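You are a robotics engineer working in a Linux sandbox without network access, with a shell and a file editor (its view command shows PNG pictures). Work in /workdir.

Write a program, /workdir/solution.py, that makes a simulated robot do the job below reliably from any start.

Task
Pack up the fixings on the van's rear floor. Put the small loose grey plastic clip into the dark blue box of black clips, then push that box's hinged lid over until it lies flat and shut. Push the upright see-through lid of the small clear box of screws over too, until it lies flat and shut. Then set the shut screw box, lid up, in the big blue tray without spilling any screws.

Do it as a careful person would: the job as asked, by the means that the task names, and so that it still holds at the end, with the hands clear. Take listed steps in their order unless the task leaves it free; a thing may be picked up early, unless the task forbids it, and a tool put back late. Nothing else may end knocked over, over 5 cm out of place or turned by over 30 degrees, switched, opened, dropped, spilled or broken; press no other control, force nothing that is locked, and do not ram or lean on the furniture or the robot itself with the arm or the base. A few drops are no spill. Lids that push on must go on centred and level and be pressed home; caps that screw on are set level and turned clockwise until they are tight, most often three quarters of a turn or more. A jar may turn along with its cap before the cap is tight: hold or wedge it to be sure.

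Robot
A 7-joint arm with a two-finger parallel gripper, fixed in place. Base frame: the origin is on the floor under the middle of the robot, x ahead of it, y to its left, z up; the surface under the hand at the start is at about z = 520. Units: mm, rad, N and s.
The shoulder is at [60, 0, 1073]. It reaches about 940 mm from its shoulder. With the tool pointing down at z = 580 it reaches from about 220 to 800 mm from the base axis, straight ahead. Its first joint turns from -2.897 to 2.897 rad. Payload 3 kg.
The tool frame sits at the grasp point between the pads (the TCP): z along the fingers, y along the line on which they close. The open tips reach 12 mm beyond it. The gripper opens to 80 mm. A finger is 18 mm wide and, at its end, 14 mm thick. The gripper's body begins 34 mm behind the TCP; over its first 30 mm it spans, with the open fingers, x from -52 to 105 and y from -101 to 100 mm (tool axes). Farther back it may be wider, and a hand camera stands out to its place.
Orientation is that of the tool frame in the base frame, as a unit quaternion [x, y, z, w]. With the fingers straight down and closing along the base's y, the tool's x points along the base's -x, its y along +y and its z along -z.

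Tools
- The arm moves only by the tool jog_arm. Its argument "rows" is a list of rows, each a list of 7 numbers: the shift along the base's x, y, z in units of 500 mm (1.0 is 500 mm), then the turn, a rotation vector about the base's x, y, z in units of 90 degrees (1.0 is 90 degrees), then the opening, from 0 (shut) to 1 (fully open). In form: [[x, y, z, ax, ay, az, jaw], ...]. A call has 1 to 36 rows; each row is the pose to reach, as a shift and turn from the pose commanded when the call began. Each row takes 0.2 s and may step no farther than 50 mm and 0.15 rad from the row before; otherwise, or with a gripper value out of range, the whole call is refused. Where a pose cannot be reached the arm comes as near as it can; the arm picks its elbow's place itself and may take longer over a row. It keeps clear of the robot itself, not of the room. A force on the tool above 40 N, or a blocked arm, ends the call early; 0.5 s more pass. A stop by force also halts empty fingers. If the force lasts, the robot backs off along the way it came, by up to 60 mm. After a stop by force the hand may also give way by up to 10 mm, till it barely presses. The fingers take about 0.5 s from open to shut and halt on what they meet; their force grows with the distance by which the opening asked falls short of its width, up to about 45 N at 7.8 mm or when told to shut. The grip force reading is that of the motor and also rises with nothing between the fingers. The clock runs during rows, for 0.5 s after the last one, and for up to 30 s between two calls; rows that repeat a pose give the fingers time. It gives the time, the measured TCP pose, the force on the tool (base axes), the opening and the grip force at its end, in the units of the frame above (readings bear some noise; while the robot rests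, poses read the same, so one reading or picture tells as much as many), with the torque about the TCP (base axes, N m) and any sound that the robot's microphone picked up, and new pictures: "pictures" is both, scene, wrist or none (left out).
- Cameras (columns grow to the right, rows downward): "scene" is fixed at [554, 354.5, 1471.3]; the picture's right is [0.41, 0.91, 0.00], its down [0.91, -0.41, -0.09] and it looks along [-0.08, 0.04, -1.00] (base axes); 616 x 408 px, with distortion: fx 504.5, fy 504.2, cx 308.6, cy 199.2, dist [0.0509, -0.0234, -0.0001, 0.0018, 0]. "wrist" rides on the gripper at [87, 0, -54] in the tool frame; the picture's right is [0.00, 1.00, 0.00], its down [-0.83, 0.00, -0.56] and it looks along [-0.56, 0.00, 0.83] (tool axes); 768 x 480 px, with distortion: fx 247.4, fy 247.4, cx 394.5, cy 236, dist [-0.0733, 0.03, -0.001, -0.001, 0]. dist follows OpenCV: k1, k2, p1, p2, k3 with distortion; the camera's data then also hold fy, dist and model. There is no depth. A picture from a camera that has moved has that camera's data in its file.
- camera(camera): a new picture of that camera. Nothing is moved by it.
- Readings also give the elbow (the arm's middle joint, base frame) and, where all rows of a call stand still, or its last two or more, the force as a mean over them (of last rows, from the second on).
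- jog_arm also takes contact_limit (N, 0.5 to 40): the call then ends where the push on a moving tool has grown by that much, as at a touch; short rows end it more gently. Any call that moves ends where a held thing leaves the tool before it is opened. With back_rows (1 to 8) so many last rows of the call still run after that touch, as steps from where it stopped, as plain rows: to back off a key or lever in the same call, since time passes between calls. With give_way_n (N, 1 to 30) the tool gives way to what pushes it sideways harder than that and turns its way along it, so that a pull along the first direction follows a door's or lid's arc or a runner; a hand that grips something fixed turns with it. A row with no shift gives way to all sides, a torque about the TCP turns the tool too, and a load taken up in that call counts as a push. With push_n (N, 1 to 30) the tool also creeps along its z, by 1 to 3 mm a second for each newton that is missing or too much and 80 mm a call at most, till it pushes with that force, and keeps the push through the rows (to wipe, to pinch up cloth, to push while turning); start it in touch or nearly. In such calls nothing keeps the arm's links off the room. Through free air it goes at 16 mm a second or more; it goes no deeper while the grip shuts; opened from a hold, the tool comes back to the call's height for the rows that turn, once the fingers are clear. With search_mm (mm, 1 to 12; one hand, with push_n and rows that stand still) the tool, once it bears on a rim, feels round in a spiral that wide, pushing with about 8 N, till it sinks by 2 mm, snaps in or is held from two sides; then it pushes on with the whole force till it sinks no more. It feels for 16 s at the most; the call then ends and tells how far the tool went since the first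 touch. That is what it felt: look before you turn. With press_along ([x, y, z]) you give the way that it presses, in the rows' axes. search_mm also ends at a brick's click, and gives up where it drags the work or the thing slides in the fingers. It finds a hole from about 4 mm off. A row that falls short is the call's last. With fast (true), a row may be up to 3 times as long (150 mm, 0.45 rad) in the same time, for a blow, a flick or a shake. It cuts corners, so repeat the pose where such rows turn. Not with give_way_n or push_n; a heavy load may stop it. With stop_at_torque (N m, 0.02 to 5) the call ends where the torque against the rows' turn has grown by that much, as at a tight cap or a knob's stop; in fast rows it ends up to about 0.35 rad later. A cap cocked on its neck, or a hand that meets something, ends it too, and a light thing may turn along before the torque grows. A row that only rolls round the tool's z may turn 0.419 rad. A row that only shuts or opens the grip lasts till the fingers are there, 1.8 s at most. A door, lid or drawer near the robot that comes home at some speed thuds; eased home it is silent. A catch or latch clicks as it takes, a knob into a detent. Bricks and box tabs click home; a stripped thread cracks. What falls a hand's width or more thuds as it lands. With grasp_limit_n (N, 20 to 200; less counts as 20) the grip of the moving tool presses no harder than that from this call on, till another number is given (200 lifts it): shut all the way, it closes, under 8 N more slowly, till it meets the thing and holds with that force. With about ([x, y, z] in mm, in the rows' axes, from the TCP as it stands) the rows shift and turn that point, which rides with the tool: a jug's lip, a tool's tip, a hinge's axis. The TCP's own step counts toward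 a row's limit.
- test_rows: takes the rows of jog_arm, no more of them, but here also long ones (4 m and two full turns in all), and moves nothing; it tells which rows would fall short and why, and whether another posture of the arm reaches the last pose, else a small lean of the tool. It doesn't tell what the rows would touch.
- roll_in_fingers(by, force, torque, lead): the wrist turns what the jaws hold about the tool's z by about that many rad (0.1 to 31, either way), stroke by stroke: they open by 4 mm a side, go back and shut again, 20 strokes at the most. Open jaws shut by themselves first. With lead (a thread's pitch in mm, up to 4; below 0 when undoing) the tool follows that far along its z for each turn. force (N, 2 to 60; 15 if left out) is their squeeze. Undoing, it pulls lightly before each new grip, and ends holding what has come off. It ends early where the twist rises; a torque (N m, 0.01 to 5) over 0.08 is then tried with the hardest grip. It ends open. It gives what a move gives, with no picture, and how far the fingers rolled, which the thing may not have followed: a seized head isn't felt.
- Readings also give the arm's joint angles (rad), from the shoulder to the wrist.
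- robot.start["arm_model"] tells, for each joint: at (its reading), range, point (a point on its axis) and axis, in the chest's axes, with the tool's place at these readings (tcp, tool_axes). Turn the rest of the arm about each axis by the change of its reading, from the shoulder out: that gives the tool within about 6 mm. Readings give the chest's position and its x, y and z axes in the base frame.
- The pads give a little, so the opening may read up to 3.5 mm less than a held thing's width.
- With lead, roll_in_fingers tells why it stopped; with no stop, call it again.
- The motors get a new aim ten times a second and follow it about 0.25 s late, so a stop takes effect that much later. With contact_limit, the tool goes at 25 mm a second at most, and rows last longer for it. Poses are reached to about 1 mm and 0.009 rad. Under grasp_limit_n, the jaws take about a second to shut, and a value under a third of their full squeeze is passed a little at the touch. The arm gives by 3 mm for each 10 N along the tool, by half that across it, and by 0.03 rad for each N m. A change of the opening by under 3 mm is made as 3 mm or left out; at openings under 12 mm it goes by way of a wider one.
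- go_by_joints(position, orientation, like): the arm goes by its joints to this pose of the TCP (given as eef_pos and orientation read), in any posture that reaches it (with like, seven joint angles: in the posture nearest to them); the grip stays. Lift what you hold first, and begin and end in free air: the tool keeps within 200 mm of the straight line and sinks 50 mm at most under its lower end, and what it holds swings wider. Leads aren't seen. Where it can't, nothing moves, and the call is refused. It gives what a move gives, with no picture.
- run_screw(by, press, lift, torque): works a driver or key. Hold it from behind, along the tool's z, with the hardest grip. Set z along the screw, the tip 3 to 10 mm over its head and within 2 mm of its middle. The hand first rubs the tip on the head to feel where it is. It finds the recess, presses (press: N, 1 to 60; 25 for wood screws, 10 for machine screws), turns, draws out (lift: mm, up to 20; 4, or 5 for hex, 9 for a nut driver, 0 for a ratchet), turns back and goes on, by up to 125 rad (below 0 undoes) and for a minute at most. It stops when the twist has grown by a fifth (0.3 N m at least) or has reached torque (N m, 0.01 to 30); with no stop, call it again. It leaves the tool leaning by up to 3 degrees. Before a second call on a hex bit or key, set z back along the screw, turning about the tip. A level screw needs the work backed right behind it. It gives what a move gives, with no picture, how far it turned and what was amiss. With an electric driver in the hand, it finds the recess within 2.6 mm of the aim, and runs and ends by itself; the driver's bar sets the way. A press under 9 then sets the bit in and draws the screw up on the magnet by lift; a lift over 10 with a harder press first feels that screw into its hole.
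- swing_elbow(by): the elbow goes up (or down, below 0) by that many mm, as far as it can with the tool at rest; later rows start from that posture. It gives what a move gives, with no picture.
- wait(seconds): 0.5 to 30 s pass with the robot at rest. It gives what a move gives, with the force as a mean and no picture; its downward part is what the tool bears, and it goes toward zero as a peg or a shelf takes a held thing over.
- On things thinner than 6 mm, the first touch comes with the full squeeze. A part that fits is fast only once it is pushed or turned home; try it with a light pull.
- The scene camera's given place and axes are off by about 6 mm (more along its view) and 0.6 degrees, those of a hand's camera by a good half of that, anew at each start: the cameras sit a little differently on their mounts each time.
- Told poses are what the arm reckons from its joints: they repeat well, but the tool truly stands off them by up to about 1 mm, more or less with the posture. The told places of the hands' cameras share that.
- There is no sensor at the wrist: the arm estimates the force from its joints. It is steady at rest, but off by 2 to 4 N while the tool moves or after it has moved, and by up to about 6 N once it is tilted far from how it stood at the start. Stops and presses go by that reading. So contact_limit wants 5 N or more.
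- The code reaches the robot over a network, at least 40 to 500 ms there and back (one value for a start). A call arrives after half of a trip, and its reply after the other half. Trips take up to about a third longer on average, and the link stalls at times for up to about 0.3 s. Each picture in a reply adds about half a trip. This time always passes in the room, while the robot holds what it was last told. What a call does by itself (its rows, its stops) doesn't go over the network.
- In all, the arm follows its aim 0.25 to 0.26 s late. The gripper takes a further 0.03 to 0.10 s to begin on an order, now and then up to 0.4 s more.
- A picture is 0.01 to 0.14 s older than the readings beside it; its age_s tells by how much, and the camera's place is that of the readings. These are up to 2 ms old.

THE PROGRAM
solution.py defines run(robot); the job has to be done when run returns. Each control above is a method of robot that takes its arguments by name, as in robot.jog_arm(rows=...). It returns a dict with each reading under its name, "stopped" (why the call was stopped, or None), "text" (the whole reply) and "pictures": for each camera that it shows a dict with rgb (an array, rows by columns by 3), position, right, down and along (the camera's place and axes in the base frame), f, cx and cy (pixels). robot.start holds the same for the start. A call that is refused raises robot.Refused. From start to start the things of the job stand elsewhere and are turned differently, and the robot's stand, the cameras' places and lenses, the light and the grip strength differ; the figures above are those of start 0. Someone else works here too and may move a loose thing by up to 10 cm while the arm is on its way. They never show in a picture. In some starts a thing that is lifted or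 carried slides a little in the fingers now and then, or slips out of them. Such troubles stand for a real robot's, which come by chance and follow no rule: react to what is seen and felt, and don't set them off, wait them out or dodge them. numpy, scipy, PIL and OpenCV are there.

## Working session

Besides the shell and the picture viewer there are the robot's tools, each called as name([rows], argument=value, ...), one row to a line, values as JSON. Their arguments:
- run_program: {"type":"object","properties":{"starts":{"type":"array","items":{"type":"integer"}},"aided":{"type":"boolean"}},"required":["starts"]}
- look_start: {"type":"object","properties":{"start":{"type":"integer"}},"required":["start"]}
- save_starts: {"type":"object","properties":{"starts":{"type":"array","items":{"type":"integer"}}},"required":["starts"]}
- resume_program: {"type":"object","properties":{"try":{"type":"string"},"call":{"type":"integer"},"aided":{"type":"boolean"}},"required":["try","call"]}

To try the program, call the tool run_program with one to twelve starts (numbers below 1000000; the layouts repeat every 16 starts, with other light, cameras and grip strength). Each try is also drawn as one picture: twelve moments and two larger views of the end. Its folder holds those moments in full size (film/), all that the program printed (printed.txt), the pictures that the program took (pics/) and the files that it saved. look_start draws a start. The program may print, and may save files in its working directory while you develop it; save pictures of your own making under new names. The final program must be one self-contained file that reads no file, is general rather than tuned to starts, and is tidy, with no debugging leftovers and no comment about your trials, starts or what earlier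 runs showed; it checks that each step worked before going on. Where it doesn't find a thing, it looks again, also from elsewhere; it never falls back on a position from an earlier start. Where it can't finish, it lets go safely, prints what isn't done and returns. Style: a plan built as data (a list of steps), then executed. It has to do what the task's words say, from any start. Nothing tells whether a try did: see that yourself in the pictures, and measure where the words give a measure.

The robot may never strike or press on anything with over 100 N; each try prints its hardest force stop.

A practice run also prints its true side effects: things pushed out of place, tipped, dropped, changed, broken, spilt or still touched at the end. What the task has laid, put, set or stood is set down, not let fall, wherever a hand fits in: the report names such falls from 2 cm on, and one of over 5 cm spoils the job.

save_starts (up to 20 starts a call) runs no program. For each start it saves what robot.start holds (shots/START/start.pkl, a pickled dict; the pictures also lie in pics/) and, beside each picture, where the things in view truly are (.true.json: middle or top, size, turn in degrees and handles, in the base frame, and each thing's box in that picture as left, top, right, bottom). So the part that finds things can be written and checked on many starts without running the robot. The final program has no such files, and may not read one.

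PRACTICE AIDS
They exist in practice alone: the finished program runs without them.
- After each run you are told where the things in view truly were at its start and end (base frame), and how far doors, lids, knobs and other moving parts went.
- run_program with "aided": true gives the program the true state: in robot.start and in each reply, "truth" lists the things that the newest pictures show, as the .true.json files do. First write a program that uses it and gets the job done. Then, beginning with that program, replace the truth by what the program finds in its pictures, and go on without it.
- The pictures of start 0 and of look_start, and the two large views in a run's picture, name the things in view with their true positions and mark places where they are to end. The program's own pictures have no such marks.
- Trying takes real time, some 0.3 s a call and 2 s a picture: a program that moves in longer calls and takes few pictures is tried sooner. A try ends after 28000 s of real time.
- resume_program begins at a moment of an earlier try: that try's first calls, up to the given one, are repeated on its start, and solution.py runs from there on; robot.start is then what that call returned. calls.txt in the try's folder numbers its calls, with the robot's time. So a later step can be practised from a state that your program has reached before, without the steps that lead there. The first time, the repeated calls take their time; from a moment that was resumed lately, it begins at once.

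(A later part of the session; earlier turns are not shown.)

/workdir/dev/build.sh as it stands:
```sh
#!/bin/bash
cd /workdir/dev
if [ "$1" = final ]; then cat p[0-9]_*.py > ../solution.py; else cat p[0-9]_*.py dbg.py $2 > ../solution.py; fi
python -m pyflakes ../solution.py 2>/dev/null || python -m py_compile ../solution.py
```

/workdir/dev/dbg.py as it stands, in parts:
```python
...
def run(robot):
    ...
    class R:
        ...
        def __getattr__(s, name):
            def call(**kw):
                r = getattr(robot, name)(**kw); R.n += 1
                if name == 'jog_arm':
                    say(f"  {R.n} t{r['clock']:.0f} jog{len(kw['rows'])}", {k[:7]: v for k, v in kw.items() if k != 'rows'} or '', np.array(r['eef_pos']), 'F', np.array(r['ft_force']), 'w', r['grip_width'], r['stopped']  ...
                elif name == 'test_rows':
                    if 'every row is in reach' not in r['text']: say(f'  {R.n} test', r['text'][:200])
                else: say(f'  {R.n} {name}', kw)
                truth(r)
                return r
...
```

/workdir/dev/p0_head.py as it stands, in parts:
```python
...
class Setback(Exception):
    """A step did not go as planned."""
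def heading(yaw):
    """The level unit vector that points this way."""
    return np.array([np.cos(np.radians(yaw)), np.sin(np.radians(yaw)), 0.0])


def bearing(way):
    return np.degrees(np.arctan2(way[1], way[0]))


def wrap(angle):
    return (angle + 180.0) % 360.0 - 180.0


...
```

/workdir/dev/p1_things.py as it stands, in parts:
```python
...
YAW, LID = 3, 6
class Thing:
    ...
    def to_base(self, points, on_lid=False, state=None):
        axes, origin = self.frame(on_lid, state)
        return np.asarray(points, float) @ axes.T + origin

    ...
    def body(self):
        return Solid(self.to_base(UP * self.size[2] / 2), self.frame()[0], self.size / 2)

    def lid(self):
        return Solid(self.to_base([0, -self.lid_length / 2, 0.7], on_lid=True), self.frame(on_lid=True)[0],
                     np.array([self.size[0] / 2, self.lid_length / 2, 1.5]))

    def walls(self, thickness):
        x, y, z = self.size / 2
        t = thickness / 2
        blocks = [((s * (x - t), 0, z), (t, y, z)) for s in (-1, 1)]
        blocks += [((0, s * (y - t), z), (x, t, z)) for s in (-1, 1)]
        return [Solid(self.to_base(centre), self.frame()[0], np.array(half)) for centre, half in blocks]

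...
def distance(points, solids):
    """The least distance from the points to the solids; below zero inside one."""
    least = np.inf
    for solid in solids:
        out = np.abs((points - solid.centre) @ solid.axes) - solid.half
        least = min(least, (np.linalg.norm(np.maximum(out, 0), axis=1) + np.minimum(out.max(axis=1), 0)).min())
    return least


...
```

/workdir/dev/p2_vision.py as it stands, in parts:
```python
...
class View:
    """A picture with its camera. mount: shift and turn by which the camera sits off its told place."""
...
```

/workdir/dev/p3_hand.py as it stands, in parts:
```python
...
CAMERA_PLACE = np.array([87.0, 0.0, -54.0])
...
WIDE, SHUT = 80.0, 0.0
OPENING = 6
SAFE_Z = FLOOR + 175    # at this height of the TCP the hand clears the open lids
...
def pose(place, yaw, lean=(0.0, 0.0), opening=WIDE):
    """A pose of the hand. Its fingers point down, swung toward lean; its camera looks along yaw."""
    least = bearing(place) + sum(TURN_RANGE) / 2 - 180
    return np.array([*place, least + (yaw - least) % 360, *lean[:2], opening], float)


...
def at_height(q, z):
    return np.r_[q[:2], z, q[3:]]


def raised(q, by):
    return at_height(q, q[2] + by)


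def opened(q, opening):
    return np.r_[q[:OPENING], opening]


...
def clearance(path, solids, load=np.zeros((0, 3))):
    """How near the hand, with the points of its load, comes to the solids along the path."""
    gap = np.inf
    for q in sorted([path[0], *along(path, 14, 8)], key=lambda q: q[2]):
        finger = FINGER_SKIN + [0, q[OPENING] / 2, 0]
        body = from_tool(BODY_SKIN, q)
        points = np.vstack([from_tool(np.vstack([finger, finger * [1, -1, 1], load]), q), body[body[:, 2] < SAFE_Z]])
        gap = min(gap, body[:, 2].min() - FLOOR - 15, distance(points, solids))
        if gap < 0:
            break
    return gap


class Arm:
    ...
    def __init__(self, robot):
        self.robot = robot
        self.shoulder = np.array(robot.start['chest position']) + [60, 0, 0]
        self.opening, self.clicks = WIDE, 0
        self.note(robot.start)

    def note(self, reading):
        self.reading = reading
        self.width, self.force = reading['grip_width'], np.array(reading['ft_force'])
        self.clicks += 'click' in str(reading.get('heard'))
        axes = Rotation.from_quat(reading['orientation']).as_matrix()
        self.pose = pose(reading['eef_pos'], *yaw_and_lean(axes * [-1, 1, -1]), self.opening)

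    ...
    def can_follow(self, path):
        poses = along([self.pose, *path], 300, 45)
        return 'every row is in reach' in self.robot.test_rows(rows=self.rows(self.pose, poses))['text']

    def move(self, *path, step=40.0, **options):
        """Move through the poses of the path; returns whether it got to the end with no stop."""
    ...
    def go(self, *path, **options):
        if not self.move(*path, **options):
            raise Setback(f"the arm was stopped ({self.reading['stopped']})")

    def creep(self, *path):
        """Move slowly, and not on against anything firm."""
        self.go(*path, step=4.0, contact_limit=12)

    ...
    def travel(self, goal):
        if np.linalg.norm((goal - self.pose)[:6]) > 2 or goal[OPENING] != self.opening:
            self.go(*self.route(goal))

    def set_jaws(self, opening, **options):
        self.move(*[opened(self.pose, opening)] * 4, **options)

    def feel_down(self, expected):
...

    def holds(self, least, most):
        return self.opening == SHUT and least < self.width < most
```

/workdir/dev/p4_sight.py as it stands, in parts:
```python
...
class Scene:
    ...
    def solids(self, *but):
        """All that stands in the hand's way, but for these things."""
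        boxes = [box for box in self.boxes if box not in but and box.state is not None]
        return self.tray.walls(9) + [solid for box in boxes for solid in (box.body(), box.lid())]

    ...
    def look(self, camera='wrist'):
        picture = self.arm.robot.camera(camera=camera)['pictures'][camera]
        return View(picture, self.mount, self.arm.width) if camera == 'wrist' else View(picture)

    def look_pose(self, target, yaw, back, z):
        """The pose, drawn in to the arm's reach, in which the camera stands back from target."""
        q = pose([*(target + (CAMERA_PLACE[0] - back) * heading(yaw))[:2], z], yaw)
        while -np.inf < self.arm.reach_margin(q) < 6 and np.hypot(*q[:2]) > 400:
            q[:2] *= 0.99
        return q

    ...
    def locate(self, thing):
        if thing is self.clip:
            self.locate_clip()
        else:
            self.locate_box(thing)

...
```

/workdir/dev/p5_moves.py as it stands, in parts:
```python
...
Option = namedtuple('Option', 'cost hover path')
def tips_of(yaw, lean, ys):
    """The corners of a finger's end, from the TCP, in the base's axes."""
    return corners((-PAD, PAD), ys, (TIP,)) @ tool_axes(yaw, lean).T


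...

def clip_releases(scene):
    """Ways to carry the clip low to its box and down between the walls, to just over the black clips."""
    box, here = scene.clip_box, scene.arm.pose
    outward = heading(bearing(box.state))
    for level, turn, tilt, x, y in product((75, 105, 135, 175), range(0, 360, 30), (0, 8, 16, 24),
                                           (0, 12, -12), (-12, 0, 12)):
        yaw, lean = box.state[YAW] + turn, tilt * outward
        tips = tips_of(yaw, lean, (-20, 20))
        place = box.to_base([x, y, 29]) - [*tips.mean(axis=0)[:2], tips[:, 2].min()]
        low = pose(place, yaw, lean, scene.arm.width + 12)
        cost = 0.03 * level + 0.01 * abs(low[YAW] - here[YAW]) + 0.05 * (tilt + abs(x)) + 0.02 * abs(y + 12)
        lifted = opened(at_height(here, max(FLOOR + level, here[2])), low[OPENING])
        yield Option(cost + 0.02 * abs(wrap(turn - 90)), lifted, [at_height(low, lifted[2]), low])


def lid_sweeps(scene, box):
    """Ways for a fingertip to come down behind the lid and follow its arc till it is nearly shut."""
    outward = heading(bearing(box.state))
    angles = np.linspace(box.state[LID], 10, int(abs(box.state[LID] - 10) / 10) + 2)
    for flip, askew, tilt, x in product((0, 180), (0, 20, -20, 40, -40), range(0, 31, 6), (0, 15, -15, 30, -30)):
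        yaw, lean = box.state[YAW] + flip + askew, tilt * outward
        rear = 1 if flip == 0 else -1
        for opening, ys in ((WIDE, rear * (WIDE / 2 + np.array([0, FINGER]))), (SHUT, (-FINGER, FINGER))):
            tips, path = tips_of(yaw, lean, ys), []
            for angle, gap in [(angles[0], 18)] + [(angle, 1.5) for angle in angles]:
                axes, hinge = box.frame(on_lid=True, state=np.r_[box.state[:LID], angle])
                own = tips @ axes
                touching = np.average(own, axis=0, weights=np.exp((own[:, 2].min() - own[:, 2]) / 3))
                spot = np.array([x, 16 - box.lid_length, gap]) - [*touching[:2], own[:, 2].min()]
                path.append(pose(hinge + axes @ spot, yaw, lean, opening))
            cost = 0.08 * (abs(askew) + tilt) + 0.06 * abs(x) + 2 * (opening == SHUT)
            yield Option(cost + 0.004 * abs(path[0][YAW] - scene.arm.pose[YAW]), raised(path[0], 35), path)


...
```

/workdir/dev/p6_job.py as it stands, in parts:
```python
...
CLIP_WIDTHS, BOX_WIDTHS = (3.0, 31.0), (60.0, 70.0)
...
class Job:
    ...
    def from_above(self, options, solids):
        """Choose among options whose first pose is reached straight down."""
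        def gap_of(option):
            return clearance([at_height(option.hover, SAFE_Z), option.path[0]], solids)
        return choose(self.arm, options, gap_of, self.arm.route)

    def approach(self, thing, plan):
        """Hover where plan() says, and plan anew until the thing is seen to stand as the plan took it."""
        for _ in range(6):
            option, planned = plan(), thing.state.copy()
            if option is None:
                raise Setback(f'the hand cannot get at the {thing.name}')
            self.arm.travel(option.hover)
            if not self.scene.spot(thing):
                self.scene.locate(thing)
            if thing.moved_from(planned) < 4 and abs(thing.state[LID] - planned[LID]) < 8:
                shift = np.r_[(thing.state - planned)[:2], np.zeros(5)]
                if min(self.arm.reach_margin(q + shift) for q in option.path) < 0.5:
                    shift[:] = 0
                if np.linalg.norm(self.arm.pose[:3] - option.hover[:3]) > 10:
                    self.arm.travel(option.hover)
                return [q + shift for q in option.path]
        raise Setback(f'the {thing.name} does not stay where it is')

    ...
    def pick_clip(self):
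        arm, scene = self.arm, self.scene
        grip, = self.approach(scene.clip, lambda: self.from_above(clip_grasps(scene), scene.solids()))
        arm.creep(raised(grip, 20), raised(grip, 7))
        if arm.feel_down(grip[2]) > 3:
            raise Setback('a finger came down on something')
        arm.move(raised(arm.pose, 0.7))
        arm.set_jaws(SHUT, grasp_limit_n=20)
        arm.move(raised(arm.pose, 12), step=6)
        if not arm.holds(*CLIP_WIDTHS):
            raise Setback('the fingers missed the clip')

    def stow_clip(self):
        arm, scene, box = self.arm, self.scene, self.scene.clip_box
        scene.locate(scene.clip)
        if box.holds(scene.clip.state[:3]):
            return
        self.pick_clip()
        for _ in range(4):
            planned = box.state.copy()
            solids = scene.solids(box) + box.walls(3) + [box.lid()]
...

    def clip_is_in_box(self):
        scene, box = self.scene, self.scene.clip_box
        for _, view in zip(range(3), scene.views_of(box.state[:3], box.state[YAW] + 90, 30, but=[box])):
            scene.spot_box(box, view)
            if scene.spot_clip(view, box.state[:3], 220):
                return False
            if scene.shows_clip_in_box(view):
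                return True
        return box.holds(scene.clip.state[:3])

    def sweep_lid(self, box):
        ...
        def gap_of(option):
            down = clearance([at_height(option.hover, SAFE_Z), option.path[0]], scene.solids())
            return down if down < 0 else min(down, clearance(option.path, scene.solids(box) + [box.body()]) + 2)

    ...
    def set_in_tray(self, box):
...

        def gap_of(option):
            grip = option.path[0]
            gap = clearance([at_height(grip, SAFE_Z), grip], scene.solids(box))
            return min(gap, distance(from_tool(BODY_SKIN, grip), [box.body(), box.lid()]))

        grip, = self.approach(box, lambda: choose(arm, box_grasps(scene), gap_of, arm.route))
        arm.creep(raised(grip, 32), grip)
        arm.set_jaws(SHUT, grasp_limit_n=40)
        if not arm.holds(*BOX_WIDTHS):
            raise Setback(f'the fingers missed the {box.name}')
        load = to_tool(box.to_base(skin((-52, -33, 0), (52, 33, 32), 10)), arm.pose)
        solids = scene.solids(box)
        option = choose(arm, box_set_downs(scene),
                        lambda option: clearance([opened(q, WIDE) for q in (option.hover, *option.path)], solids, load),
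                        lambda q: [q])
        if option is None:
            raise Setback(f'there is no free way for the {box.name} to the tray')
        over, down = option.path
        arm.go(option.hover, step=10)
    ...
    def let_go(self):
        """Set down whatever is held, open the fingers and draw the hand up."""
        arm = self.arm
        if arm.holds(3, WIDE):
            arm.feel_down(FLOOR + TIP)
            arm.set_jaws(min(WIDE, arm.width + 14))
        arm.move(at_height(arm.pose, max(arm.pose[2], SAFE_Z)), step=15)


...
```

View /workdir/runs/010_start0/film.png

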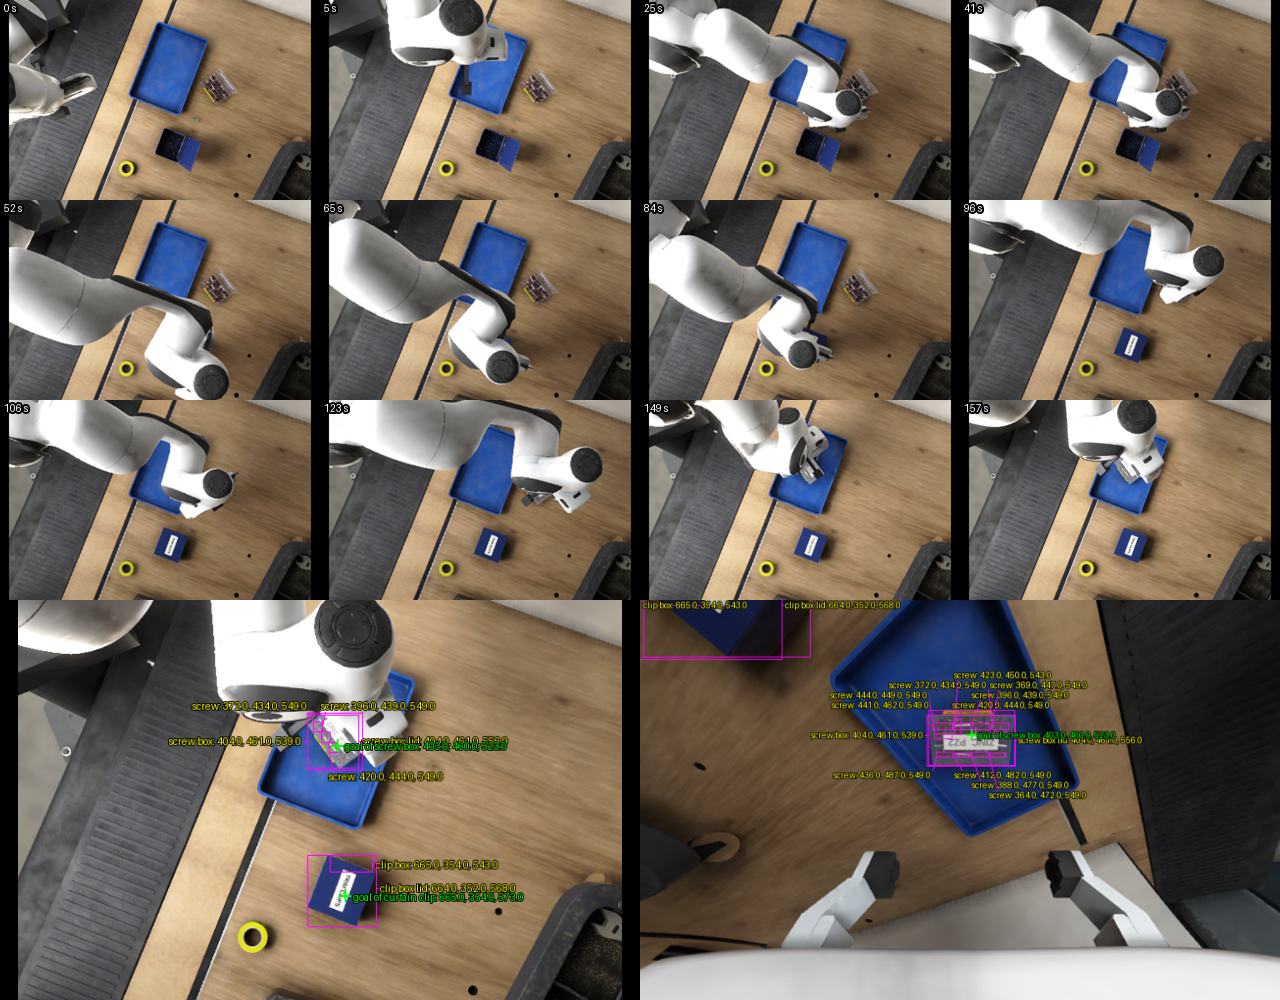

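```bash
cd /workdir/dev; python - <<'E'
def sub(f,a,b):
    s=open(f).read(); assert s.count(a)==1,(f,a,s.count(a)); open(f,'w').write(s.replace(a,b))
sub('p1_things.py','''    """The least distance from the points to the solids; below zero inside one."""
    least = np.inf
    for solid in solids:
        out = np.abs((points - solid.centre) @ solid.axes) - solid.half
        least = min(least, (np.linalg.norm(np.maximum(out, 0), axis=1) + np.minimum(out.max(axis=1), 0)).min())
    return least
''','''    """The least distance from the points to the solids."""
    least = np.inf
    for solid in solids:
        own = solid.axes.T @ points.T - (solid.centre @ solid.axes)[:, None]
        least = min(least, (np.maximum(np.abs(own) - solid.half[:, None], 0) ** 2).sum(axis=0).min())
    return np.sqrt(least)
''')
sub('p3_hand.py','''        if gap < 0:
            break''','''        if gap < 1:
            break''')
sub('p4_sight.py','''        picture = self.arm.robot.camera(camera=camera)['pictures'][camera]
''','''        self.arm.note(self.arm.robot.camera(camera=camera))
        picture = self.arm.reading['pictures'][camera]
''')
s=open('p5_moves.py').read()
a=s.index('def clip_releases'); b=s.index('def lid_sweeps')
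s=s[:a]+'''def clip_releases(scene):
    """Poses between the clip box's walls, with the fingertips just over the black clips."""
    box = scene.clip_box
    outward = heading(bearing(box.state))
    for turn, tilt, x, y in product(range(0, 360, 30), (0, 8, 16, 24), (0, 12, -12), (-12, 0, 12)):
        yaw, lean = box.state[YAW] + turn, tilt * outward
        tips = tips_of(yaw, lean, (-20, 20))
        place = box.to_base([x, y, 29]) - [*tips.mean(axis=0)[:2], tips[:, 2].min()]
        low = pose(place, yaw, lean, scene.arm.width + 12)
        cost = 0.1 * (tilt + abs(x)) + 0.03 * abs(y + 12) + 0.02 * abs(wrap(turn - 90))
        yield Option(cost + 0.01 * abs(low[YAW] - scene.arm.pose[YAW]), raised(low, 45), [low])


'''+s[b:]
open('p5_moves.py','w').write(s)
s=open('p6_job.py').read()
a=s.index('    def stow_clip'); b=s.index('    def clip_is_in_box')
s=s[:a]+'''    def carry_clip(self, goal):
        """Take the clip to goal by the lowest way that is clear."""
        arm = self.arm
        for level in np.arange(goal[2], SAFE_Z + 15, 15):
            way = [at_height(q, level) for q in (arm.pose, goal)] + [goal]
            if clearance([opened(q, arm.width) for q in way[:2]], self.scene.solids()) > 14 and arm.can_follow(way):
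                break
        arm.go(*[opened(q, SHUT) for q in way], step=25)
        self.check_hold(self.scene.clip, CLIP_WIDTHS)

    def check_hold(self, thing, widths):
        if not self.arm.holds(*widths):
            raise Setback(f'the {thing.name} is not between the fingers')

    def stow_clip(self):
        arm, scene, box = self.arm, self.scene, self.scene.clip_box
        scene.locate(scene.clip)
        if box.holds(scene.clip.state[:3]):
            return
        self.pick_clip()
        low, = self.approach(box, lambda: self.from_above(clip_releases(scene), scene.solids(box) + box.walls(3)
                                                          + [box.lid()]), self.carry_clip)
        arm.creep(opened(raised(low, 30), SHUT), opened(low, SHUT))
        self.check_hold(scene.clip, CLIP_WIDTHS)
        arm.set_jaws(low[OPENING])
        scene.clip.state = box.state.copy()
        arm.go(raised(arm.pose, 40), step=15)

'''+s[b:]
s=s.replace('''    def approach(self, thing, plan):''','''    def approach(self, thing, plan, travel=None):''')
s=s.replace('''        for _ in range(6):
            option, planned''','''        travel = travel or self.arm.travel
        for _ in range(6):
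            option, planned''')
s=s.replace('self.arm.travel(option.hover)','travel(option.hover)')
s=s.replace('''        if not arm.holds(*CLIP_WIDTHS):
            raise Setback('the fingers missed the clip')
''','''        self.check_hold(scene.clip, CLIP_WIDTHS)
''')
s=s.replace('''        if not arm.holds(*BOX_WIDTHS):
            raise Setback(f'the fingers missed the {box.name}')
''','''        self.check_hold(box, BOX_WIDTHS)
''')
s=s.replace("down if down < 0 else","down if down < 1 else").replace("[box.body()]) + 2)","[box.body()]))")
open('p6_job.py','w').write(s)
sub('p4_sight.py','''        q = pose([*(target + (CAMERA_PLACE[0] - back) * heading(yaw))[:2], z], yaw)
''','''        opening = SHUT if self.arm.is_holding() else WIDE
        q = pose([*(target + (CAMERA_PLACE[0] - back) * heading(yaw))[:2], z], yaw, opening=opening)
''')
sub('p3_hand.py','''    def holds(self, least, most):
        return self.opening == SHUT and least < self.width < most
''','''    def is_holding(self, least=3.0, most=WIDE):
        return self.opening == SHUT and least < self.width < most
''')
s=open('p6_job.py').read()
s=s.replace('arm.holds(3, WIDE)','arm.is_holding()').replace('arm.holds(','arm.is_holding(')
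open('p6_job.py','w').write(s)
sub('dbg.py',"r['stopped'] or ''","(r['stopped'] or '').replace('the force on the tool changed by as much as was asked','TOUCH').split('; the commanded')[0][:150]")
E
./build.sh dbg
cat > rep.py <<'E'
import sys,glob,re
for d in sorted(glob.glob(f'/workdir/runs/{sys.argv[1]}_start*'),key=lambda d:int(d.split('start')[1])):
    try: L=open(d+'/log.txt').read().split('\n')
    except FileNotFoundError: continue
    done=sum(l.startswith('## Done') for l in L); t=[re.search(r' t(\d+) ',l) for l in L]; t=[m.group(1) for m in t if m]
    F=[]
    for i,l in enumerate(L):
        if l.endswith('click'):
            p=[x for x in L[:i] if ' jog' in x][-1]; F.append(re.search(r'F \[(.*?)\]',p).group(1).split()[-1])
    w=[re.search(r' w (\S+)',l).group(1) for l in L if 'grasp_l' in l]
    print(d.split('/')[-1],'done',done,'t',t[-1],'clickF',F,'w',w,'tests failed',sum(' test ' in l for l in L))
    for l in L:
        if l.startswith('##') and not l.startswith('## Done'): print('     ',l[:210])
E
```

```text
(no output)
```

run_program(starts=[1,2,4,17,23,26,27,28], aided=true)

```text
start 1: the program crashed; ended at 0 s after 1 calls; force stops 0; side effects: none; picture: runs/011_start1/film.png
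truly, at the start (base frame, mm): curtain clip middle [773.0, 0.0, 523.0], turned -90.0 degrees; clip box middle [720.0, -120.0, 543.0], turned -90.0 degrees; clip box lid middle [784.0, -120.0, 612.0], turned to 110.0 degrees (shut 0.0, open 110.0); screw box lid middle [822.0, 161.0, 585.0], turned to 90.0 degrees (shut 0.0, open 150.0); screw box middle [803.0, 132.0, 535.0], turned -33.0 degrees; bonded parts tray top [610.0, 140.0, 523.0], turned -90.0 degrees; bonded parts tray middle [610.0, 140.0, 535.0], turned -90.0 degrees; trim clip middle [694.0, -92.0, 534.0], turned -90.0 degrees; trim clip middle [693.0, -120.0, 534.0], turned -90.0 degrees; trim clip middle [695.0, -148.0, 534.0], turned -90.0 degrees; trim clip middle [720.0, -94.0, 534.0], turned -90.0 degrees; trim clip middle [720.0, -117.0, 534.0], turned -90.0 degrees; insulating tape middle [600.0, -260.0, 529.0], turned -90.0 degrees; trim clip middle [721.0, -146.0, 534.0], turned -90.0 degrees; trim clip middle [745.0, -91.0, 534.0], turned -90.0 degrees; trim clip middle [745.0, -123.0, 534.0], turned -90.0 degrees
truly, at the end (base frame, mm): curtain clip middle [773.0, 0.0, 523.0], turned -90.0 degrees; clip box middle [720.0, -120.0, 543.0], turned -90.0 degrees; clip box lid middle [784.0, -120.0, 612.0], turned to 110.0 degrees (shut 0.0, open 110.0); screw box lid middle [822.0, 161.0, 585.0], turned to 90.0 degrees (shut 0.0, open 150.0); screw box middle [803.0, 132.0, 535.0], turned -33.0 degrees; bonded parts tray top [610.0, 140.0, 523.0], turned -90.0 degrees; bonded parts tray middle [610.0, 140.0, 535.0], turned -90.0 degrees; trim clip middle [694.0, -92.0, 534.0], turned -90.0 degrees; trim clip middle [693.0, -120.0, 534.0], turned -90.0 degrees; trim clip middle [695.0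, -148.0, 534.0], turned -90.0 degrees; trim clip middle [720.0, -94.0, 534.0], turned -90.0 degrees; trim clip middle [720.0, -117.0, 534.0], turned -90.0 degrees; insulating tape middle [600.0, -260.0, 529.0], turned -90.0 degrees; trim clip middle [721.0, -146.0, 534.0], turned -90.0 degrees; trim clip middle [745.0, -91.0, 534.0], turned -90.0 degrees; trim clip middle [745.0, -123.0, 534.0], turned -90.0 degrees
truly, parts that move: clip box lid turns from 0 (shut) to 110 (open) degrees: 110 at the start, 110 to 110 on the way, 110 at the end; screw box lid turns from 0 (shut) to 150 (open) degrees: 90 at the start, 90 to 90 on the way, 90 at the end
Traceback (most recent call last):
  File "solution.py", line 1170, in run
    _run(R())
    ~~~~^^^^^
  File "solution.py", line 1111, in run
    if not carry_out(job, step):
           ~~~~~~~~~^^^^^^^^^^^
  File "solution.py", line 1098, in carry_out
    step.act(job, *things)
    ~~~~~~~~^^^^^^^^^^^^^^
  File "solution.py", line 924, in find_things
    scene.find_tray()
    ~~~~~~~~~~~~~~~^^
  File "solution.py", line 1153, in g
    t0 = _time.process_time(); r = f(*a, **k); say('   ', name, show(a, r), f'({_time.process_time() - t0:.1f}s)'); return r
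                                   ~^^^^^^^^^
  File "solution.py", line 670, in find_tray
    for state in self.guess_tray():
                 ~~~~~~~~~~~~~~~^^
  File "solution.py", line 664, in guess_tray
    states = guesses(self.tray, self.look(camera), range(0, 180, 10), (0,))
                                ~~~~~~~~~^^^^^^^^
  File "solution.py", line 631, in look
    self.arm.note(self.arm.robot.camera(camera=camera))
    ~~~~~~~~~~~~~^^^^^^^^^^^^^^^^^^^^^^^^^^^^^^^^^^^^^^
  File "solution.py", line 531, in note
    self.width, self.force = reading['grip_width'], np.array(reading['ft_force'])
                             ~~~~~~~^^^^^^^^^^^^^^
KeyError: 'grip_width'

start 2: the program crashed; ended at 1 s after 1 calls; force stops 0; side effects: none; picture: runs/011_start2/film.png
truly, at the start (base frame, mm): curtain clip middle [653.0, 441.0, 523.0], turned -45.0 degrees; clip box middle [700.0, 318.0, 543.0], turned -45.0 degrees; clip box lid middle [745.0, 363.0, 612.0], turned to 110.0 degrees (shut 0.0, open 110.0); screw box lid middle [573.0, 589.0, 585.0], turned to 90.0 degrees (shut 0.0, open 150.0); screw box middle [580.0, 555.0, 535.0], turned 12.0 degrees; bonded parts tray top [438.0, 424.0, 523.0], turned -45.0 degrees
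truly, at the end (base frame, mm): curtain clip middle [653.0, 441.0, 523.0], turned -45.0 degrees; clip box middle [700.0, 318.0, 543.0], turned -45.0 degrees; clip box lid middle [745.0, 363.0, 612.0], turned to 110.0 degrees (shut 0.0, open 110.0); screw box lid middle [573.0, 589.0, 585.0], turned to 90.0 degrees (shut 0.0, open 150.0); screw box middle [580.0, 555.0, 535.0], turned 12.0 degrees; bonded parts tray top [438.0, 424.0, 523.0], turned -45.0 degrees
truly, parts that move: clip box lid turns from 0 (shut) to 110 (open) degrees: 110 at the start, 110 to 110 on the way, 110 at the end; screw box lid turns from 0 (shut) to 150 (open) degrees: 90 at the start, 90 to 90 on the way, 90 at the end
Traceback (most recent call last):
  File "solution.py", line 1170, in run
    _run(R())
    ~~~~^^^^^
  File "solution.py", line 1111, in run
    if not carry_out(job, step):
           ~~~~~~~~~^^^^^^^^^^^
  File "solution.py", line 1098, in carry_out
    step.act(job, *things)
    ~~~~~~~~^^^^^^^^^^^^^^
  File "solution.py", line 924, in find_things
    scene.find_tray()
    ~~~~~~~~~~~~~~~^^
  File "solution.py", line 1153, in g
    t0 = _time.process_time(); r = f(*a, **k); say('   ', name, show(a, r), f'({_time.process_time() - t0:.1f}s)'); return r
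                                   ~^^^^^^^^^
  File "solution.py", line 670, in find_tray
    for state in self.guess_tray():
                 ~~~~~~~~~~~~~~~^^
  File "solution.py", line 664, in guess_tray
    states = guesses(self.tray, self.look(camera), range(0, 180, 10), (0,))
                                ~~~~~~~~~^^^^^^^^
  File "solution.py", line 631, in look
    self.arm.note(self.arm.robot.camera(camera=camera))
    ~~~~~~~~~~~~~^^^^^^^^^^^^^^^^^^^^^^^^^^^^^^^^^^^^^^
  File "solution.py", line 531, in note
    self.width, self.force = reading['grip_width'], np.array(reading['ft_force'])
                             ~~~~~~~^^^^^^^^^^^^^^
KeyError: 'grip_width'

start 4: the program crashed; ended at 0 s after 1 calls; force stops 0; side effects: none; picture: runs/011_start4/film.png
truly, at the start (base frame, mm): curtain clip middle [688.0, 405.0, 523.0], turned -45.0 degrees; clip box middle [735.0, 283.0, 543.0], turned -45.0 degrees; clip box lid middle [780.0, 328.0, 612.0], turned to 110.0 degrees (shut 0.0, open 110.0); screw box lid middle [609.0, 554.0, 585.0], turned to 90.0 degrees (shut 0.0, open 150.0); screw box middle [616.0, 520.0, 535.0], turned 12.0 degrees; bonded parts tray top [474.0, 389.0, 523.0], turned -45.0 degrees; bonded parts tray middle [474.0, 389.0, 535.0], turned -45.0 degrees
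truly, at the end (base frame, mm): curtain clip middle [688.0, 405.0, 523.0], turned -45.0 degrees; clip box middle [735.0, 283.0, 543.0], turned -45.0 degrees; clip box lid middle [780.0, 328.0, 612.0], turned to 110.0 degrees (shut 0.0, open 110.0); screw box lid middle [609.0, 554.0, 585.0], turned to 90.0 degrees (shut 0.0, open 150.0); screw box middle [616.0, 520.0, 535.0], turned 12.0 degrees; bonded parts tray top [474.0, 389.0, 523.0], turned -45.0 degrees; bonded parts tray middle [474.0, 389.0, 535.0], turned -45.0 degrees
truly, parts that move: clip box lid turns from 0 (shut) to 110 (open) degrees: 110 at the start, 110 to 110 on the way, 110 at the end; screw box lid turns from 0 (shut) to 150 (open) degrees: 90 at the start, 90 to 90 on the way, 90 at the end
Traceback (most recent call last):
  File "solution.py", line 1170, in run
    _run(R())
    ~~~~^^^^^
  File "solution.py", line 1111, in run
    if not carry_out(job, step):
           ~~~~~~~~~^^^^^^^^^^^
  File "solution.py", line 1098, in carry_out
    step.act(job, *things)
    ~~~~~~~~^^^^^^^^^^^^^^
  File "solution.py", line 924, in find_things
    scene.find_tray()
    ~~~~~~~~~~~~~~~^^
  File "solution.py", line 1153, in g
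    t0 = _time.process_time(); r = f(*a, **k); say('   ', name, show(a, r), f'({_time.process_time() - t0:.1f}s)'); return r
                                   ~^^^^^^^^^
  File "solution.py", line 670, in find_tray
    for state in self.guess_tray():
                 ~~~~~~~~~~~~~~~^^
  File "solution.py", line 664, in guess_tray
    states = guesses(self.tray, self.look(camera), range(0, 180, 10), (0,))
                                ~~~~~~~~~^^^^^^^^
  File "solution.py", line 631, in look
    self.arm.note(self.arm.robot.camera(camera=camera))
    ~~~~~~~~~~~~~^^^^^^^^^^^^^^^^^^^^^^^^^^^^^^^^^^^^^^
  File "solution.py", line 531, in note
    self.width, self.force = reading['grip_width'], np.array(reading['ft_force'])
                             ~~~~~~~^^^^^^^^^^^^^^
KeyError: 'grip_width'

start 17: the program crashed; ended at 0 s after 1 calls; force stops 0; side effects: none; picture: runs/011_start17/film.png
truly, at the start (base frame, mm): curtain clip middle [773.0, 0.0, 523.0], turned -90.0 degrees; clip box middle [720.0, -120.0, 543.0], turned -90.0 degrees; clip box lid middle [784.0, -120.0, 612.0], turned to 110.0 degrees (shut 0.0, open 110.0); screw box lid middle [822.0, 161.0, 585.0], turned to 90.0 degrees (shut 0.0, open 150.0); screw box middle [803.0, 132.0, 535.0], turned -33.0 degrees; bonded parts tray top [610.0, 140.0, 523.0], turned -90.0 degrees
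truly, at the end (base frame, mm): curtain clip middle [773.0, 0.0, 523.0], turned -90.0 degrees; clip box middle [720.0, -120.0, 543.0], turned -90.0 degrees; clip box lid middle [784.0, -120.0, 612.0], turned to 110.0 degrees (shut 0.0, open 110.0); screw box lid middle [822.0, 161.0, 585.0], turned to 90.0 degrees (shut 0.0, open 150.0); screw box middle [803.0, 132.0, 535.0], turned -33.0 degrees; bonded parts tray top [610.0, 140.0, 523.0], turned -90.0 degrees
truly, parts that move: clip box lid turns from 0 (shut) to 110 (open) degrees: 110 at the start, 110 to 110 on the way, 110 at the end; screw box lid turns from 0 (shut) to 150 (open) degrees: 90 at the start, 90 to 90 on the way, 90 at the end
Traceback (most recent call last):
  File "solution.py", line 1170, in run
    _run(R())
    ~~~~^^^^^
  File "solution.py", line 1111, in run
    if not carry_out(job, step):
           ~~~~~~~~~^^^^^^^^^^^
  File "solution.py", line 1098, in carry_out
    step.act(job, *things)
    ~~~~~~~~^^^^^^^^^^^^^^
  File "solution.py", line 924, in find_things
    scene.find_tray()
    ~~~~~~~~~~~~~~~^^
  File "solution.py", line 1153, in g
    t0 = _time.process_time(); r = f(*a, **k); say('   ', name, show(a, r), f'({_time.process_time() - t0:.1f}s)'); return r
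                                   ~^^^^^^^^^
  File "solution.py", line 670, in find_tray
    for state in self.guess_tray():
                 ~~~~~~~~~~~~~~~^^
  File "solution.py", line 664, in guess_tray
    states = guesses(self.tray, self.look(camera), range(0, 180, 10), (0,))
                                ~~~~~~~~~^^^^^^^^
  File "solution.py", line 631, in look
    self.arm.note(self.arm.robot.camera(camera=camera))
    ~~~~~~~~~~~~~^^^^^^^^^^^^^^^^^^^^^^^^^^^^^^^^^^^^^^
  File "solution.py", line 531, in note
    self.width, self.force = reading['grip_width'], np.array(reading['ft_force'])
                             ~~~~~~~^^^^^^^^^^^^^^
KeyError: 'grip_width'

start 23: the program crashed; ended at 0 s after 1 calls; force stops 0; side effects: none; picture: runs/011_start23/film.png
truly, at the start (base frame, mm): curtain clip middle [617.0, 476.0, 523.0], turned -45.0 degrees; clip box middle [665.0, 354.0, 543.0], turned -45.0 degrees; clip box lid middle [710.0, 399.0, 612.0], turned to 110.0 degrees (shut 0.0, open 110.0); screw box lid middle [538.0, 624.0, 585.0], turned to 90.0 degrees (shut 0.0, open 150.0); screw box middle [545.0, 590.0, 535.0], turned 12.0 degrees; bonded parts tray top [403.0, 460.0, 523.0], turned -45.0 degrees
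truly, at the end (base frame, mm): curtain clip middle [617.0, 476.0, 523.0], turned -45.0 degrees; clip box middle [665.0, 354.0, 543.0], turned -45.0 degrees; clip box lid middle [710.0, 399.0, 612.0], turned to 110.0 degrees (shut 0.0, open 110.0); screw box lid middle [538.0, 624.0, 585.0], turned to 90.0 degrees (shut 0.0, open 150.0); screw box middle [545.0, 590.0, 535.0], turned 12.0 degrees; bonded parts tray top [403.0, 460.0, 523.0], turned -45.0 degrees
truly, parts that move: clip box lid turns from 0 (shut) to 110 (open) degrees: 110 at the start, 110 to 110 on the way, 110 at the end; screw box lid turns from 0 (shut) to 150 (open) degrees: 90 at the start, 90 to 90 on the way, 90 at the end
Traceback (most recent call last):
  File "solution.py", line 1170, in run
    _run(R())
    ~~~~^^^^^
  File "solution.py", line 1111, in run
    if not carry_out(job, step):
           ~~~~~~~~~^^^^^^^^^^^
  File "solution.py", line 1098, in carry_out
    step.act(job, *things)
    ~~~~~~~~^^^^^^^^^^^^^^
  File "solution.py", line 924, in find_things
    scene.find_tray()
    ~~~~~~~~~~~~~~~^^
  File "solution.py", line 1153, in g
    t0 = _time.process_time(); r = f(*a, **k); say('   ', name, show(a, r), f'({_time.process_time() - t0:.1f}s)'); return r
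                                   ~^^^^^^^^^
  File "solution.py", line 670, in find_tray
    for state in self.guess_tray():
                 ~~~~~~~~~~~~~~~^^
  File "solution.py", line 664, in guess_tray
    states = guesses(self.tray, self.look(camera), range(0, 180, 10), (0,))
                                ~~~~~~~~~^^^^^^^^
  File "solution.py", line 631, in look
    self.arm.note(self.arm.robot.camera(camera=camera))
    ~~~~~~~~~~~~~^^^^^^^^^^^^^^^^^^^^^^^^^^^^^^^^^^^^^^
  File "solution.py", line 531, in note
    self.width, self.force = reading['grip_width'], np.array(reading['ft_force'])
                             ~~~~~~~^^^^^^^^^^^^^^
KeyError: 'grip_width'

start 26: the program crashed; ended at 0 s after 1 calls; force stops 0; side effects: none; picture: runs/011_start26/film.png
truly, at the start (base frame, mm): curtain clip middle [653.0, 441.0, 523.0], turned -45.0 degrees; clip box middle [700.0, 318.0, 543.0], turned -45.0 degrees; clip box lid middle [745.0, 363.0, 612.0], turned to 110.0 degrees (shut 0.0, open 110.0); screw box lid middle [573.0, 589.0, 585.0], turned to 90.0 degrees (shut 0.0, open 150.0); screw box middle [580.0, 555.0, 535.0], turned 12.0 degrees; bonded parts tray top [438.0, 424.0, 523.0], turned -45.0 degrees; bonded parts tray middle [438.0, 424.0, 535.0], turned -45.0 degrees
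truly, at the end (base frame, mm): curtain clip middle [653.0, 441.0, 523.0], turned -45.0 degrees; clip box middle [700.0, 318.0, 543.0], turned -45.0 degrees; clip box lid middle [745.0, 363.0, 612.0], turned to 110.0 degrees (shut 0.0, open 110.0); screw box lid middle [573.0, 589.0, 585.0], turned to 90.0 degrees (shut 0.0, open 150.0); screw box middle [580.0, 555.0, 535.0], turned 12.0 degrees; bonded parts tray top [438.0, 424.0, 523.0], turned -45.0 degrees; bonded parts tray middle [438.0, 424.0, 535.0], turned -45.0 degrees
truly, parts that move: clip box lid turns from 0 (shut) to 110 (open) degrees: 110 at the start, 110 to 110 on the way, 110 at the end; screw box lid turns from 0 (shut) to 150 (open) degrees: 90 at the start, 90 to 90 on the way, 90 at the end
Traceback (most recent call last):
  File "solution.py", line 1170, in run
    _run(R())
    ~~~~^^^^^
  File "solution.py", line 1111, in run
    if not carry_out(job, step):
           ~~~~~~~~~^^^^^^^^^^^
  File "solution.py", line 1098, in carry_out
    step.act(job, *things)
    ~~~~~~~~^^^^^^^^^^^^^^
  File "solution.py", line 924, in find_things
    scene.find_tray()
    ~~~~~~~~~~~~~~~^^
  File "solution.py", line 1153, in g
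    t0 = _time.process_time(); r = f(*a, **k); say('   ', name, show(a, r), f'({_time.process_time() - t0:.1f}s)'); return r
                                   ~^^^^^^^^^
  File "solution.py", line 670, in find_tray
    for state in self.guess_tray():
                 ~~~~~~~~~~~~~~~^^
  File "solution.py", line 664, in guess_tray
    states = guesses(self.tray, self.look(camera), range(0, 180, 10), (0,))
                                ~~~~~~~~~^^^^^^^^
  File "solution.py", line 631, in look
    self.arm.note(self.arm.robot.camera(camera=camera))
    ~~~~~~~~~~~~~^^^^^^^^^^^^^^^^^^^^^^^^^^^^^^^^^^^^^^
  File "solution.py", line 531, in note
    self.width, self.force = reading['grip_width'], np.array(reading['ft_force'])
                             ~~~~~~~^^^^^^^^^^^^^^
KeyError: 'grip_width'

start 27: the program crashed; ended at 0 s after 1 calls; force stops 0; side effects: none; picture: runs/011_start27/film.png
truly, at the start (base frame, mm): curtain clip middle [617.0, 476.0, 523.0], turned -45.0 degrees; clip box middle [665.0, 354.0, 543.0], turned -45.0 degrees; clip box lid middle [709.0, 399.0, 612.0], turned to 110.0 degrees (shut 0.0, open 110.0); screw box lid middle [538.0, 625.0, 585.0], turned to 90.0 degrees (shut 0.0, open 150.0); screw box middle [545.0, 591.0, 535.0], turned 12.0 degrees; bonded parts tray top [403.0, 460.0, 523.0], turned -45.0 degrees; insulating tape middle [679.0, 170.0, 529.0], turned -45.0 degrees
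truly, at the end (base frame, mm): curtain clip middle [617.0, 476.0, 523.0], turned -45.0 degrees; clip box middle [665.0, 354.0, 543.0], turned -45.0 degrees; clip box lid middle [709.0, 399.0, 612.0], turned to 110.0 degrees (shut 0.0, open 110.0); screw box lid middle [538.0, 625.0, 585.0], turned to 90.0 degrees (shut 0.0, open 150.0); screw box middle [545.0, 591.0, 535.0], turned 12.0 degrees; bonded parts tray top [403.0, 460.0, 523.0], turned -45.0 degrees; insulating tape middle [679.0, 170.0, 529.0], turned -45.0 degrees
truly, parts that move: clip box lid turns from 0 (shut) to 110 (open) degrees: 110 at the start, 110 to 110 on the way, 110 at the end; screw box lid turns from 0 (shut) to 150 (open) degrees: 90 at the start, 90 to 90 on the way, 90 at the end
Traceback (most recent call last):
  File "solution.py", line 1170, in run
    _run(R())
    ~~~~^^^^^
  File "solution.py", line 1111, in run
    if not carry_out(job, step):
           ~~~~~~~~~^^^^^^^^^^^
  File "solution.py", line 1098, in carry_out
    step.act(job, *things)
    ~~~~~~~~^^^^^^^^^^^^^^
  File "solution.py", line 924, in find_things
    scene.find_tray()
    ~~~~~~~~~~~~~~~^^
  File "solution.py", line 1153, in g
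    t0 = _time.process_time(); r = f(*a, **k); say('   ', name, show(a, r), f'({_time.process_time() - t0:.1f}s)'); return r
                                   ~^^^^^^^^^
  File "solution.py", line 670, in find_tray
    for state in self.guess_tray():
                 ~~~~~~~~~~~~~~~^^
  File "solution.py", line 664, in guess_tray
    states = guesses(self.tray, self.look(camera), range(0, 180, 10), (0,))
                                ~~~~~~~~~^^^^^^^^
  File "solution.py", line 631, in look
    self.arm.note(self.arm.robot.camera(camera=camera))
    ~~~~~~~~~~~~~^^^^^^^^^^^^^^^^^^^^^^^^^^^^^^^^^^^^^^
  File "solution.py", line 531, in note
    self.width, self.force = reading['grip_width'], np.array(reading['ft_force'])
                             ~~~~~~~^^^^^^^^^^^^^^
KeyError: 'grip_width'

start 28: the program crashed; ended at 0 s after 1 calls; force stops 0; side effects: none; picture: runs/011_start28/film.png
truly, at the start (base frame, mm): curtain clip middle [617.0, 476.0, 523.0], turned -45.0 degrees; clip box middle [665.0, 354.0, 543.0], turned -45.0 degrees; clip box lid middle [710.0, 399.0, 612.0], turned to 110.0 degrees (shut 0.0, open 110.0); screw box lid middle [538.0, 624.0, 585.0], turned to 90.0 degrees (shut 0.0, open 150.0); screw box middle [545.0, 590.0, 535.0], turned 12.0 degrees; bonded parts tray top [403.0, 460.0, 523.0], turned -45.0 degrees
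truly, at the end (base frame, mm): curtain clip middle [617.0, 476.0, 523.0], turned -45.0 degrees; clip box middle [665.0, 354.0, 543.0], turned -45.0 degrees; clip box lid middle [710.0, 399.0, 612.0], turned to 110.0 degrees (shut 0.0, open 110.0); screw box lid middle [538.0, 624.0, 585.0], turned to 90.0 degrees (shut 0.0, open 150.0); screw box middle [545.0, 590.0, 535.0], turned 12.0 degrees; bonded parts tray top [403.0, 460.0, 523.0], turned -45.0 degrees
truly, parts that move: clip box lid turns from 0 (shut) to 110 (open) degrees: 110 at the start, 110 to 110 on the way, 110 at the end; screw box lid turns from 0 (shut) to 150 (open) degrees: 90 at the start, 90 to 90 on the way, 90 at the end
Traceback (most recent call last):
  File "solution.py", line 1170, in run
    _run(R())
    ~~~~^^^^^
  File "solution.py", line 1111, in run
    if not carry_out(job, step):
           ~~~~~~~~~^^^^^^^^^^^
  File "solution.py", line 1098, in carry_out
    step.act(job, *things)
    ~~~~~~~~^^^^^^^^^^^^^^
  File "solution.py", line 924, in find_things
    scene.find_tray()
    ~~~~~~~~~~~~~~~^^
  File "solution.py", line 1153, in g
    t0 = _time.process_time(); r = f(*a, **k); say('   ', name, show(a, r), f'({_time.process_time() - t0:.1f}s)'); return r
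                                   ~^^^^^^^^^
  File "solution.py", line 670, in find_tray
    for state in self.guess_tray():
                 ~~~~~~~~~~~~~~~^^
  File "solution.py", line 664, in guess_tray
    states = guesses(self.tray, self.look(camera), range(0, 180, 10), (0,))
                                ~~~~~~~~~^^^^^^^^
  File "solution.py", line 631, in look
    self.arm.note(self.arm.robot.camera(camera=camera))
    ~~~~~~~~~~~~~^^^^^^^^^^^^^^^^^^^^^^^^^^^^^^^^^^^^^^
  File "solution.py", line 531, in note
    self.width, self.force = reading['grip_width'], np.array(reading['ft_force'])
                             ~~~~~~~^^^^^^^^^^^^^^
KeyError: 'grip_width'
```

```bash
cd /workdir/dev; cat > ed.py <<'E'
def sub(f,a,b,n=1):
    s=open(f).read(); assert s.count(a)==n,(f,a,s.count(a)); open(f,'w').write(s.replace(a,b))
def between(f,a,b,new):
    s=open(f).read(); i=s.index(a); j=s.index(b,i); open(f,'w').write(s[:i]+new+s[j:])
E
python - <<'E'
from ed import *
sub('p4_sight.py','''        self.arm.note(self.arm.robot.camera(camera=camera))
        picture = self.arm.reading['pictures'][camera]
        return View(picture, self.mount, self.arm.width) if camera == 'wrist' else View(picture)
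''','''        arm = self.arm
        picture = arm.robot.camera(camera=camera)['pictures'][camera]
        if camera == 'scene':
            return View(picture)
        return View(picture, self.mount, arm.width if arm.is_holding() else arm.opening)
''')
sub('p3_hand.py','self.opening, self.clicks = WIDE, 0','self.opening, self.gripping, self.clicks = WIDE, False, 0')
sub('p3_hand.py','''    def set_jaws(self, opening, **options):
        self.move(*[opened(self.pose, opening)] * 4, **options)
''','''    def grip(self, force):
        self.move(*[opened(self.pose, SHUT)] * 4, grasp_limit_n=force)
        self.gripping = True

    def release(self, opening):
        self.move(*[opened(self.pose, opening)] * 4)
        self.gripping = False
''')
sub('p3_hand.py','return self.opening == SHUT and least','return self.gripping and least')
sub('p6_job.py','arm.set_jaws(SHUT, grasp_limit_n=20)','arm.grip(20)')
sub('p6_job.py','arm.set_jaws(SHUT, grasp_limit_n=40)','arm.grip(40)')
sub('p6_job.py','''            arm.set_jaws(min(WIDE, arm.width + 14))
''','''            arm.release(min(WIDE, arm.width + 14))
        arm.gripping = False
''')
sub('p6_job.py','arm.set_jaws(','arm.release(',2)
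E
./build.sh dbg
```

```text
(no output)
```

run_program(starts=[4], aided=true)

```text
start 4: the program ran to its end; ended at 169 s after 96 calls; force stops 1, the hardest at 40 N; side effects: none; picture: runs/012_start4/film.png
truly, at the start (base frame, mm): curtain clip middle [688.0, 405.0, 523.0], turned -45.0 degrees; clip box middle [735.0, 283.0, 543.0], turned -45.0 degrees; clip box lid middle [780.0, 328.0, 612.0], turned to 110.0 degrees (shut 0.0, open 110.0); screw box lid middle [609.0, 554.0, 585.0], turned to 90.0 degrees (shut 0.0, open 150.0); screw box middle [616.0, 520.0, 535.0], turned 12.0 degrees; bonded parts tray top [474.0, 389.0, 523.0], turned -45.0 degrees; bonded parts tray middle [474.0, 389.0, 535.0], turned -45.0 degrees
truly, at the end (base frame, mm): clip box middle [736.0, 283.0, 543.0], turned -45.0 degrees; clip box lid middle [735.0, 282.0, 568.0], turned to -0.0 degrees (shut 0.0, open 110.0); screw box lid middle [474.0, 390.0, 556.0], turned to -0.0 degrees (shut 0.0, open 150.0); screw box middle [474.0, 390.0, 539.0], turned 12.0 degrees; bonded parts tray top [474.0, 389.0, 523.0], turned -45.0 degrees; screw middle [489.0, 375.0, 549.0], turned -165.0 degrees; screw middle [465.0, 369.0, 549.0], turned -163.0 degrees; screw middle [481.0, 412.0, 549.0], turned -174.0 degrees; screw middle [457.0, 407.0, 549.0], turned 17.0 degrees; screw middle [513.0, 380.0, 549.0], turned 10.0 degrees; screw middle [442.0, 364.0, 549.0], turned -163.0 degrees; screw middle [505.0, 418.0, 549.0], turned -168.0 degrees; screw middle [434.0, 402.0, 549.0], turned 7.0 degrees; screw middle [442.0, 360.0, 537.0], turned 16.0 degrees; bonded parts tray middle [474.0, 389.0, 535.0], turned -45.0 degrees
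truly, parts that move: clip box lid turns from 0 (shut) to 110 (open) degrees: 110 at the start, -0 to 110 on the way, -0 at the end; screw box lid turns from 0 (shut) to 150 (open) degrees: 90 at the start, -0 to 90 on the way, -0 at the end
```

```bash
cd /workdir/dev; python rep.py 012; grep choose ../runs/012_start4/log.txt | sed 's/np.float64//g'
```

```text
012_start4 done 6 t 168 clickF ['6.9', '11.6'] w ['11.1', '66.2'] tests failed 0
    choose clip_grasps ((5.7), array([690.3, 405.3, 534.8, 175. ,  19.9,  -1.7,  42.9]), (6.3), (4.7)) (0.5s)
    choose clip_releases ((1.3), array([728.8, 275.6, 561.3,  45.5,   0. ,   0. ,  23.1]), (11.9), (14.5)) (0.1s)
    choose lid_sweeps ((0.8), array([769.3, 319.2, 644. , -44.5,   5.6,   2.2,  80. ]), (8.1), (11.6)) (0.4s)
    choose lid_presses ((0.0), array([710. , 256.7, 581.5, -44.6,   0. ,   0. ,   0. ]), (78.5), (45.5)) (0.0s)
    choose lid_sweeps ((0.8), array([612.1, 531.7, 613.2,  12.5,   4.6,   3.9,  80. ]), (12.1), (11.4)) (0.4s)
    choose lid_presses ((1.0), array([624.5, 510.3, 568.1,  12.4,   9.2,   7.7,   0. ]), (39.0), (9.9)) (0.0s)
    choose box_grasps ((7.5), array([612.1, 514.5, 541. , 192.4,  19.5,   4.3,  80. ]), (9.0), (6.0)) (0.2s)
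    choose box_set_downs (0.0, array([468.7, 388.8, 582.1, 192.6,  19.5,   4.5,   0. ]), (12.0), (136.3)) (0.0s)
```

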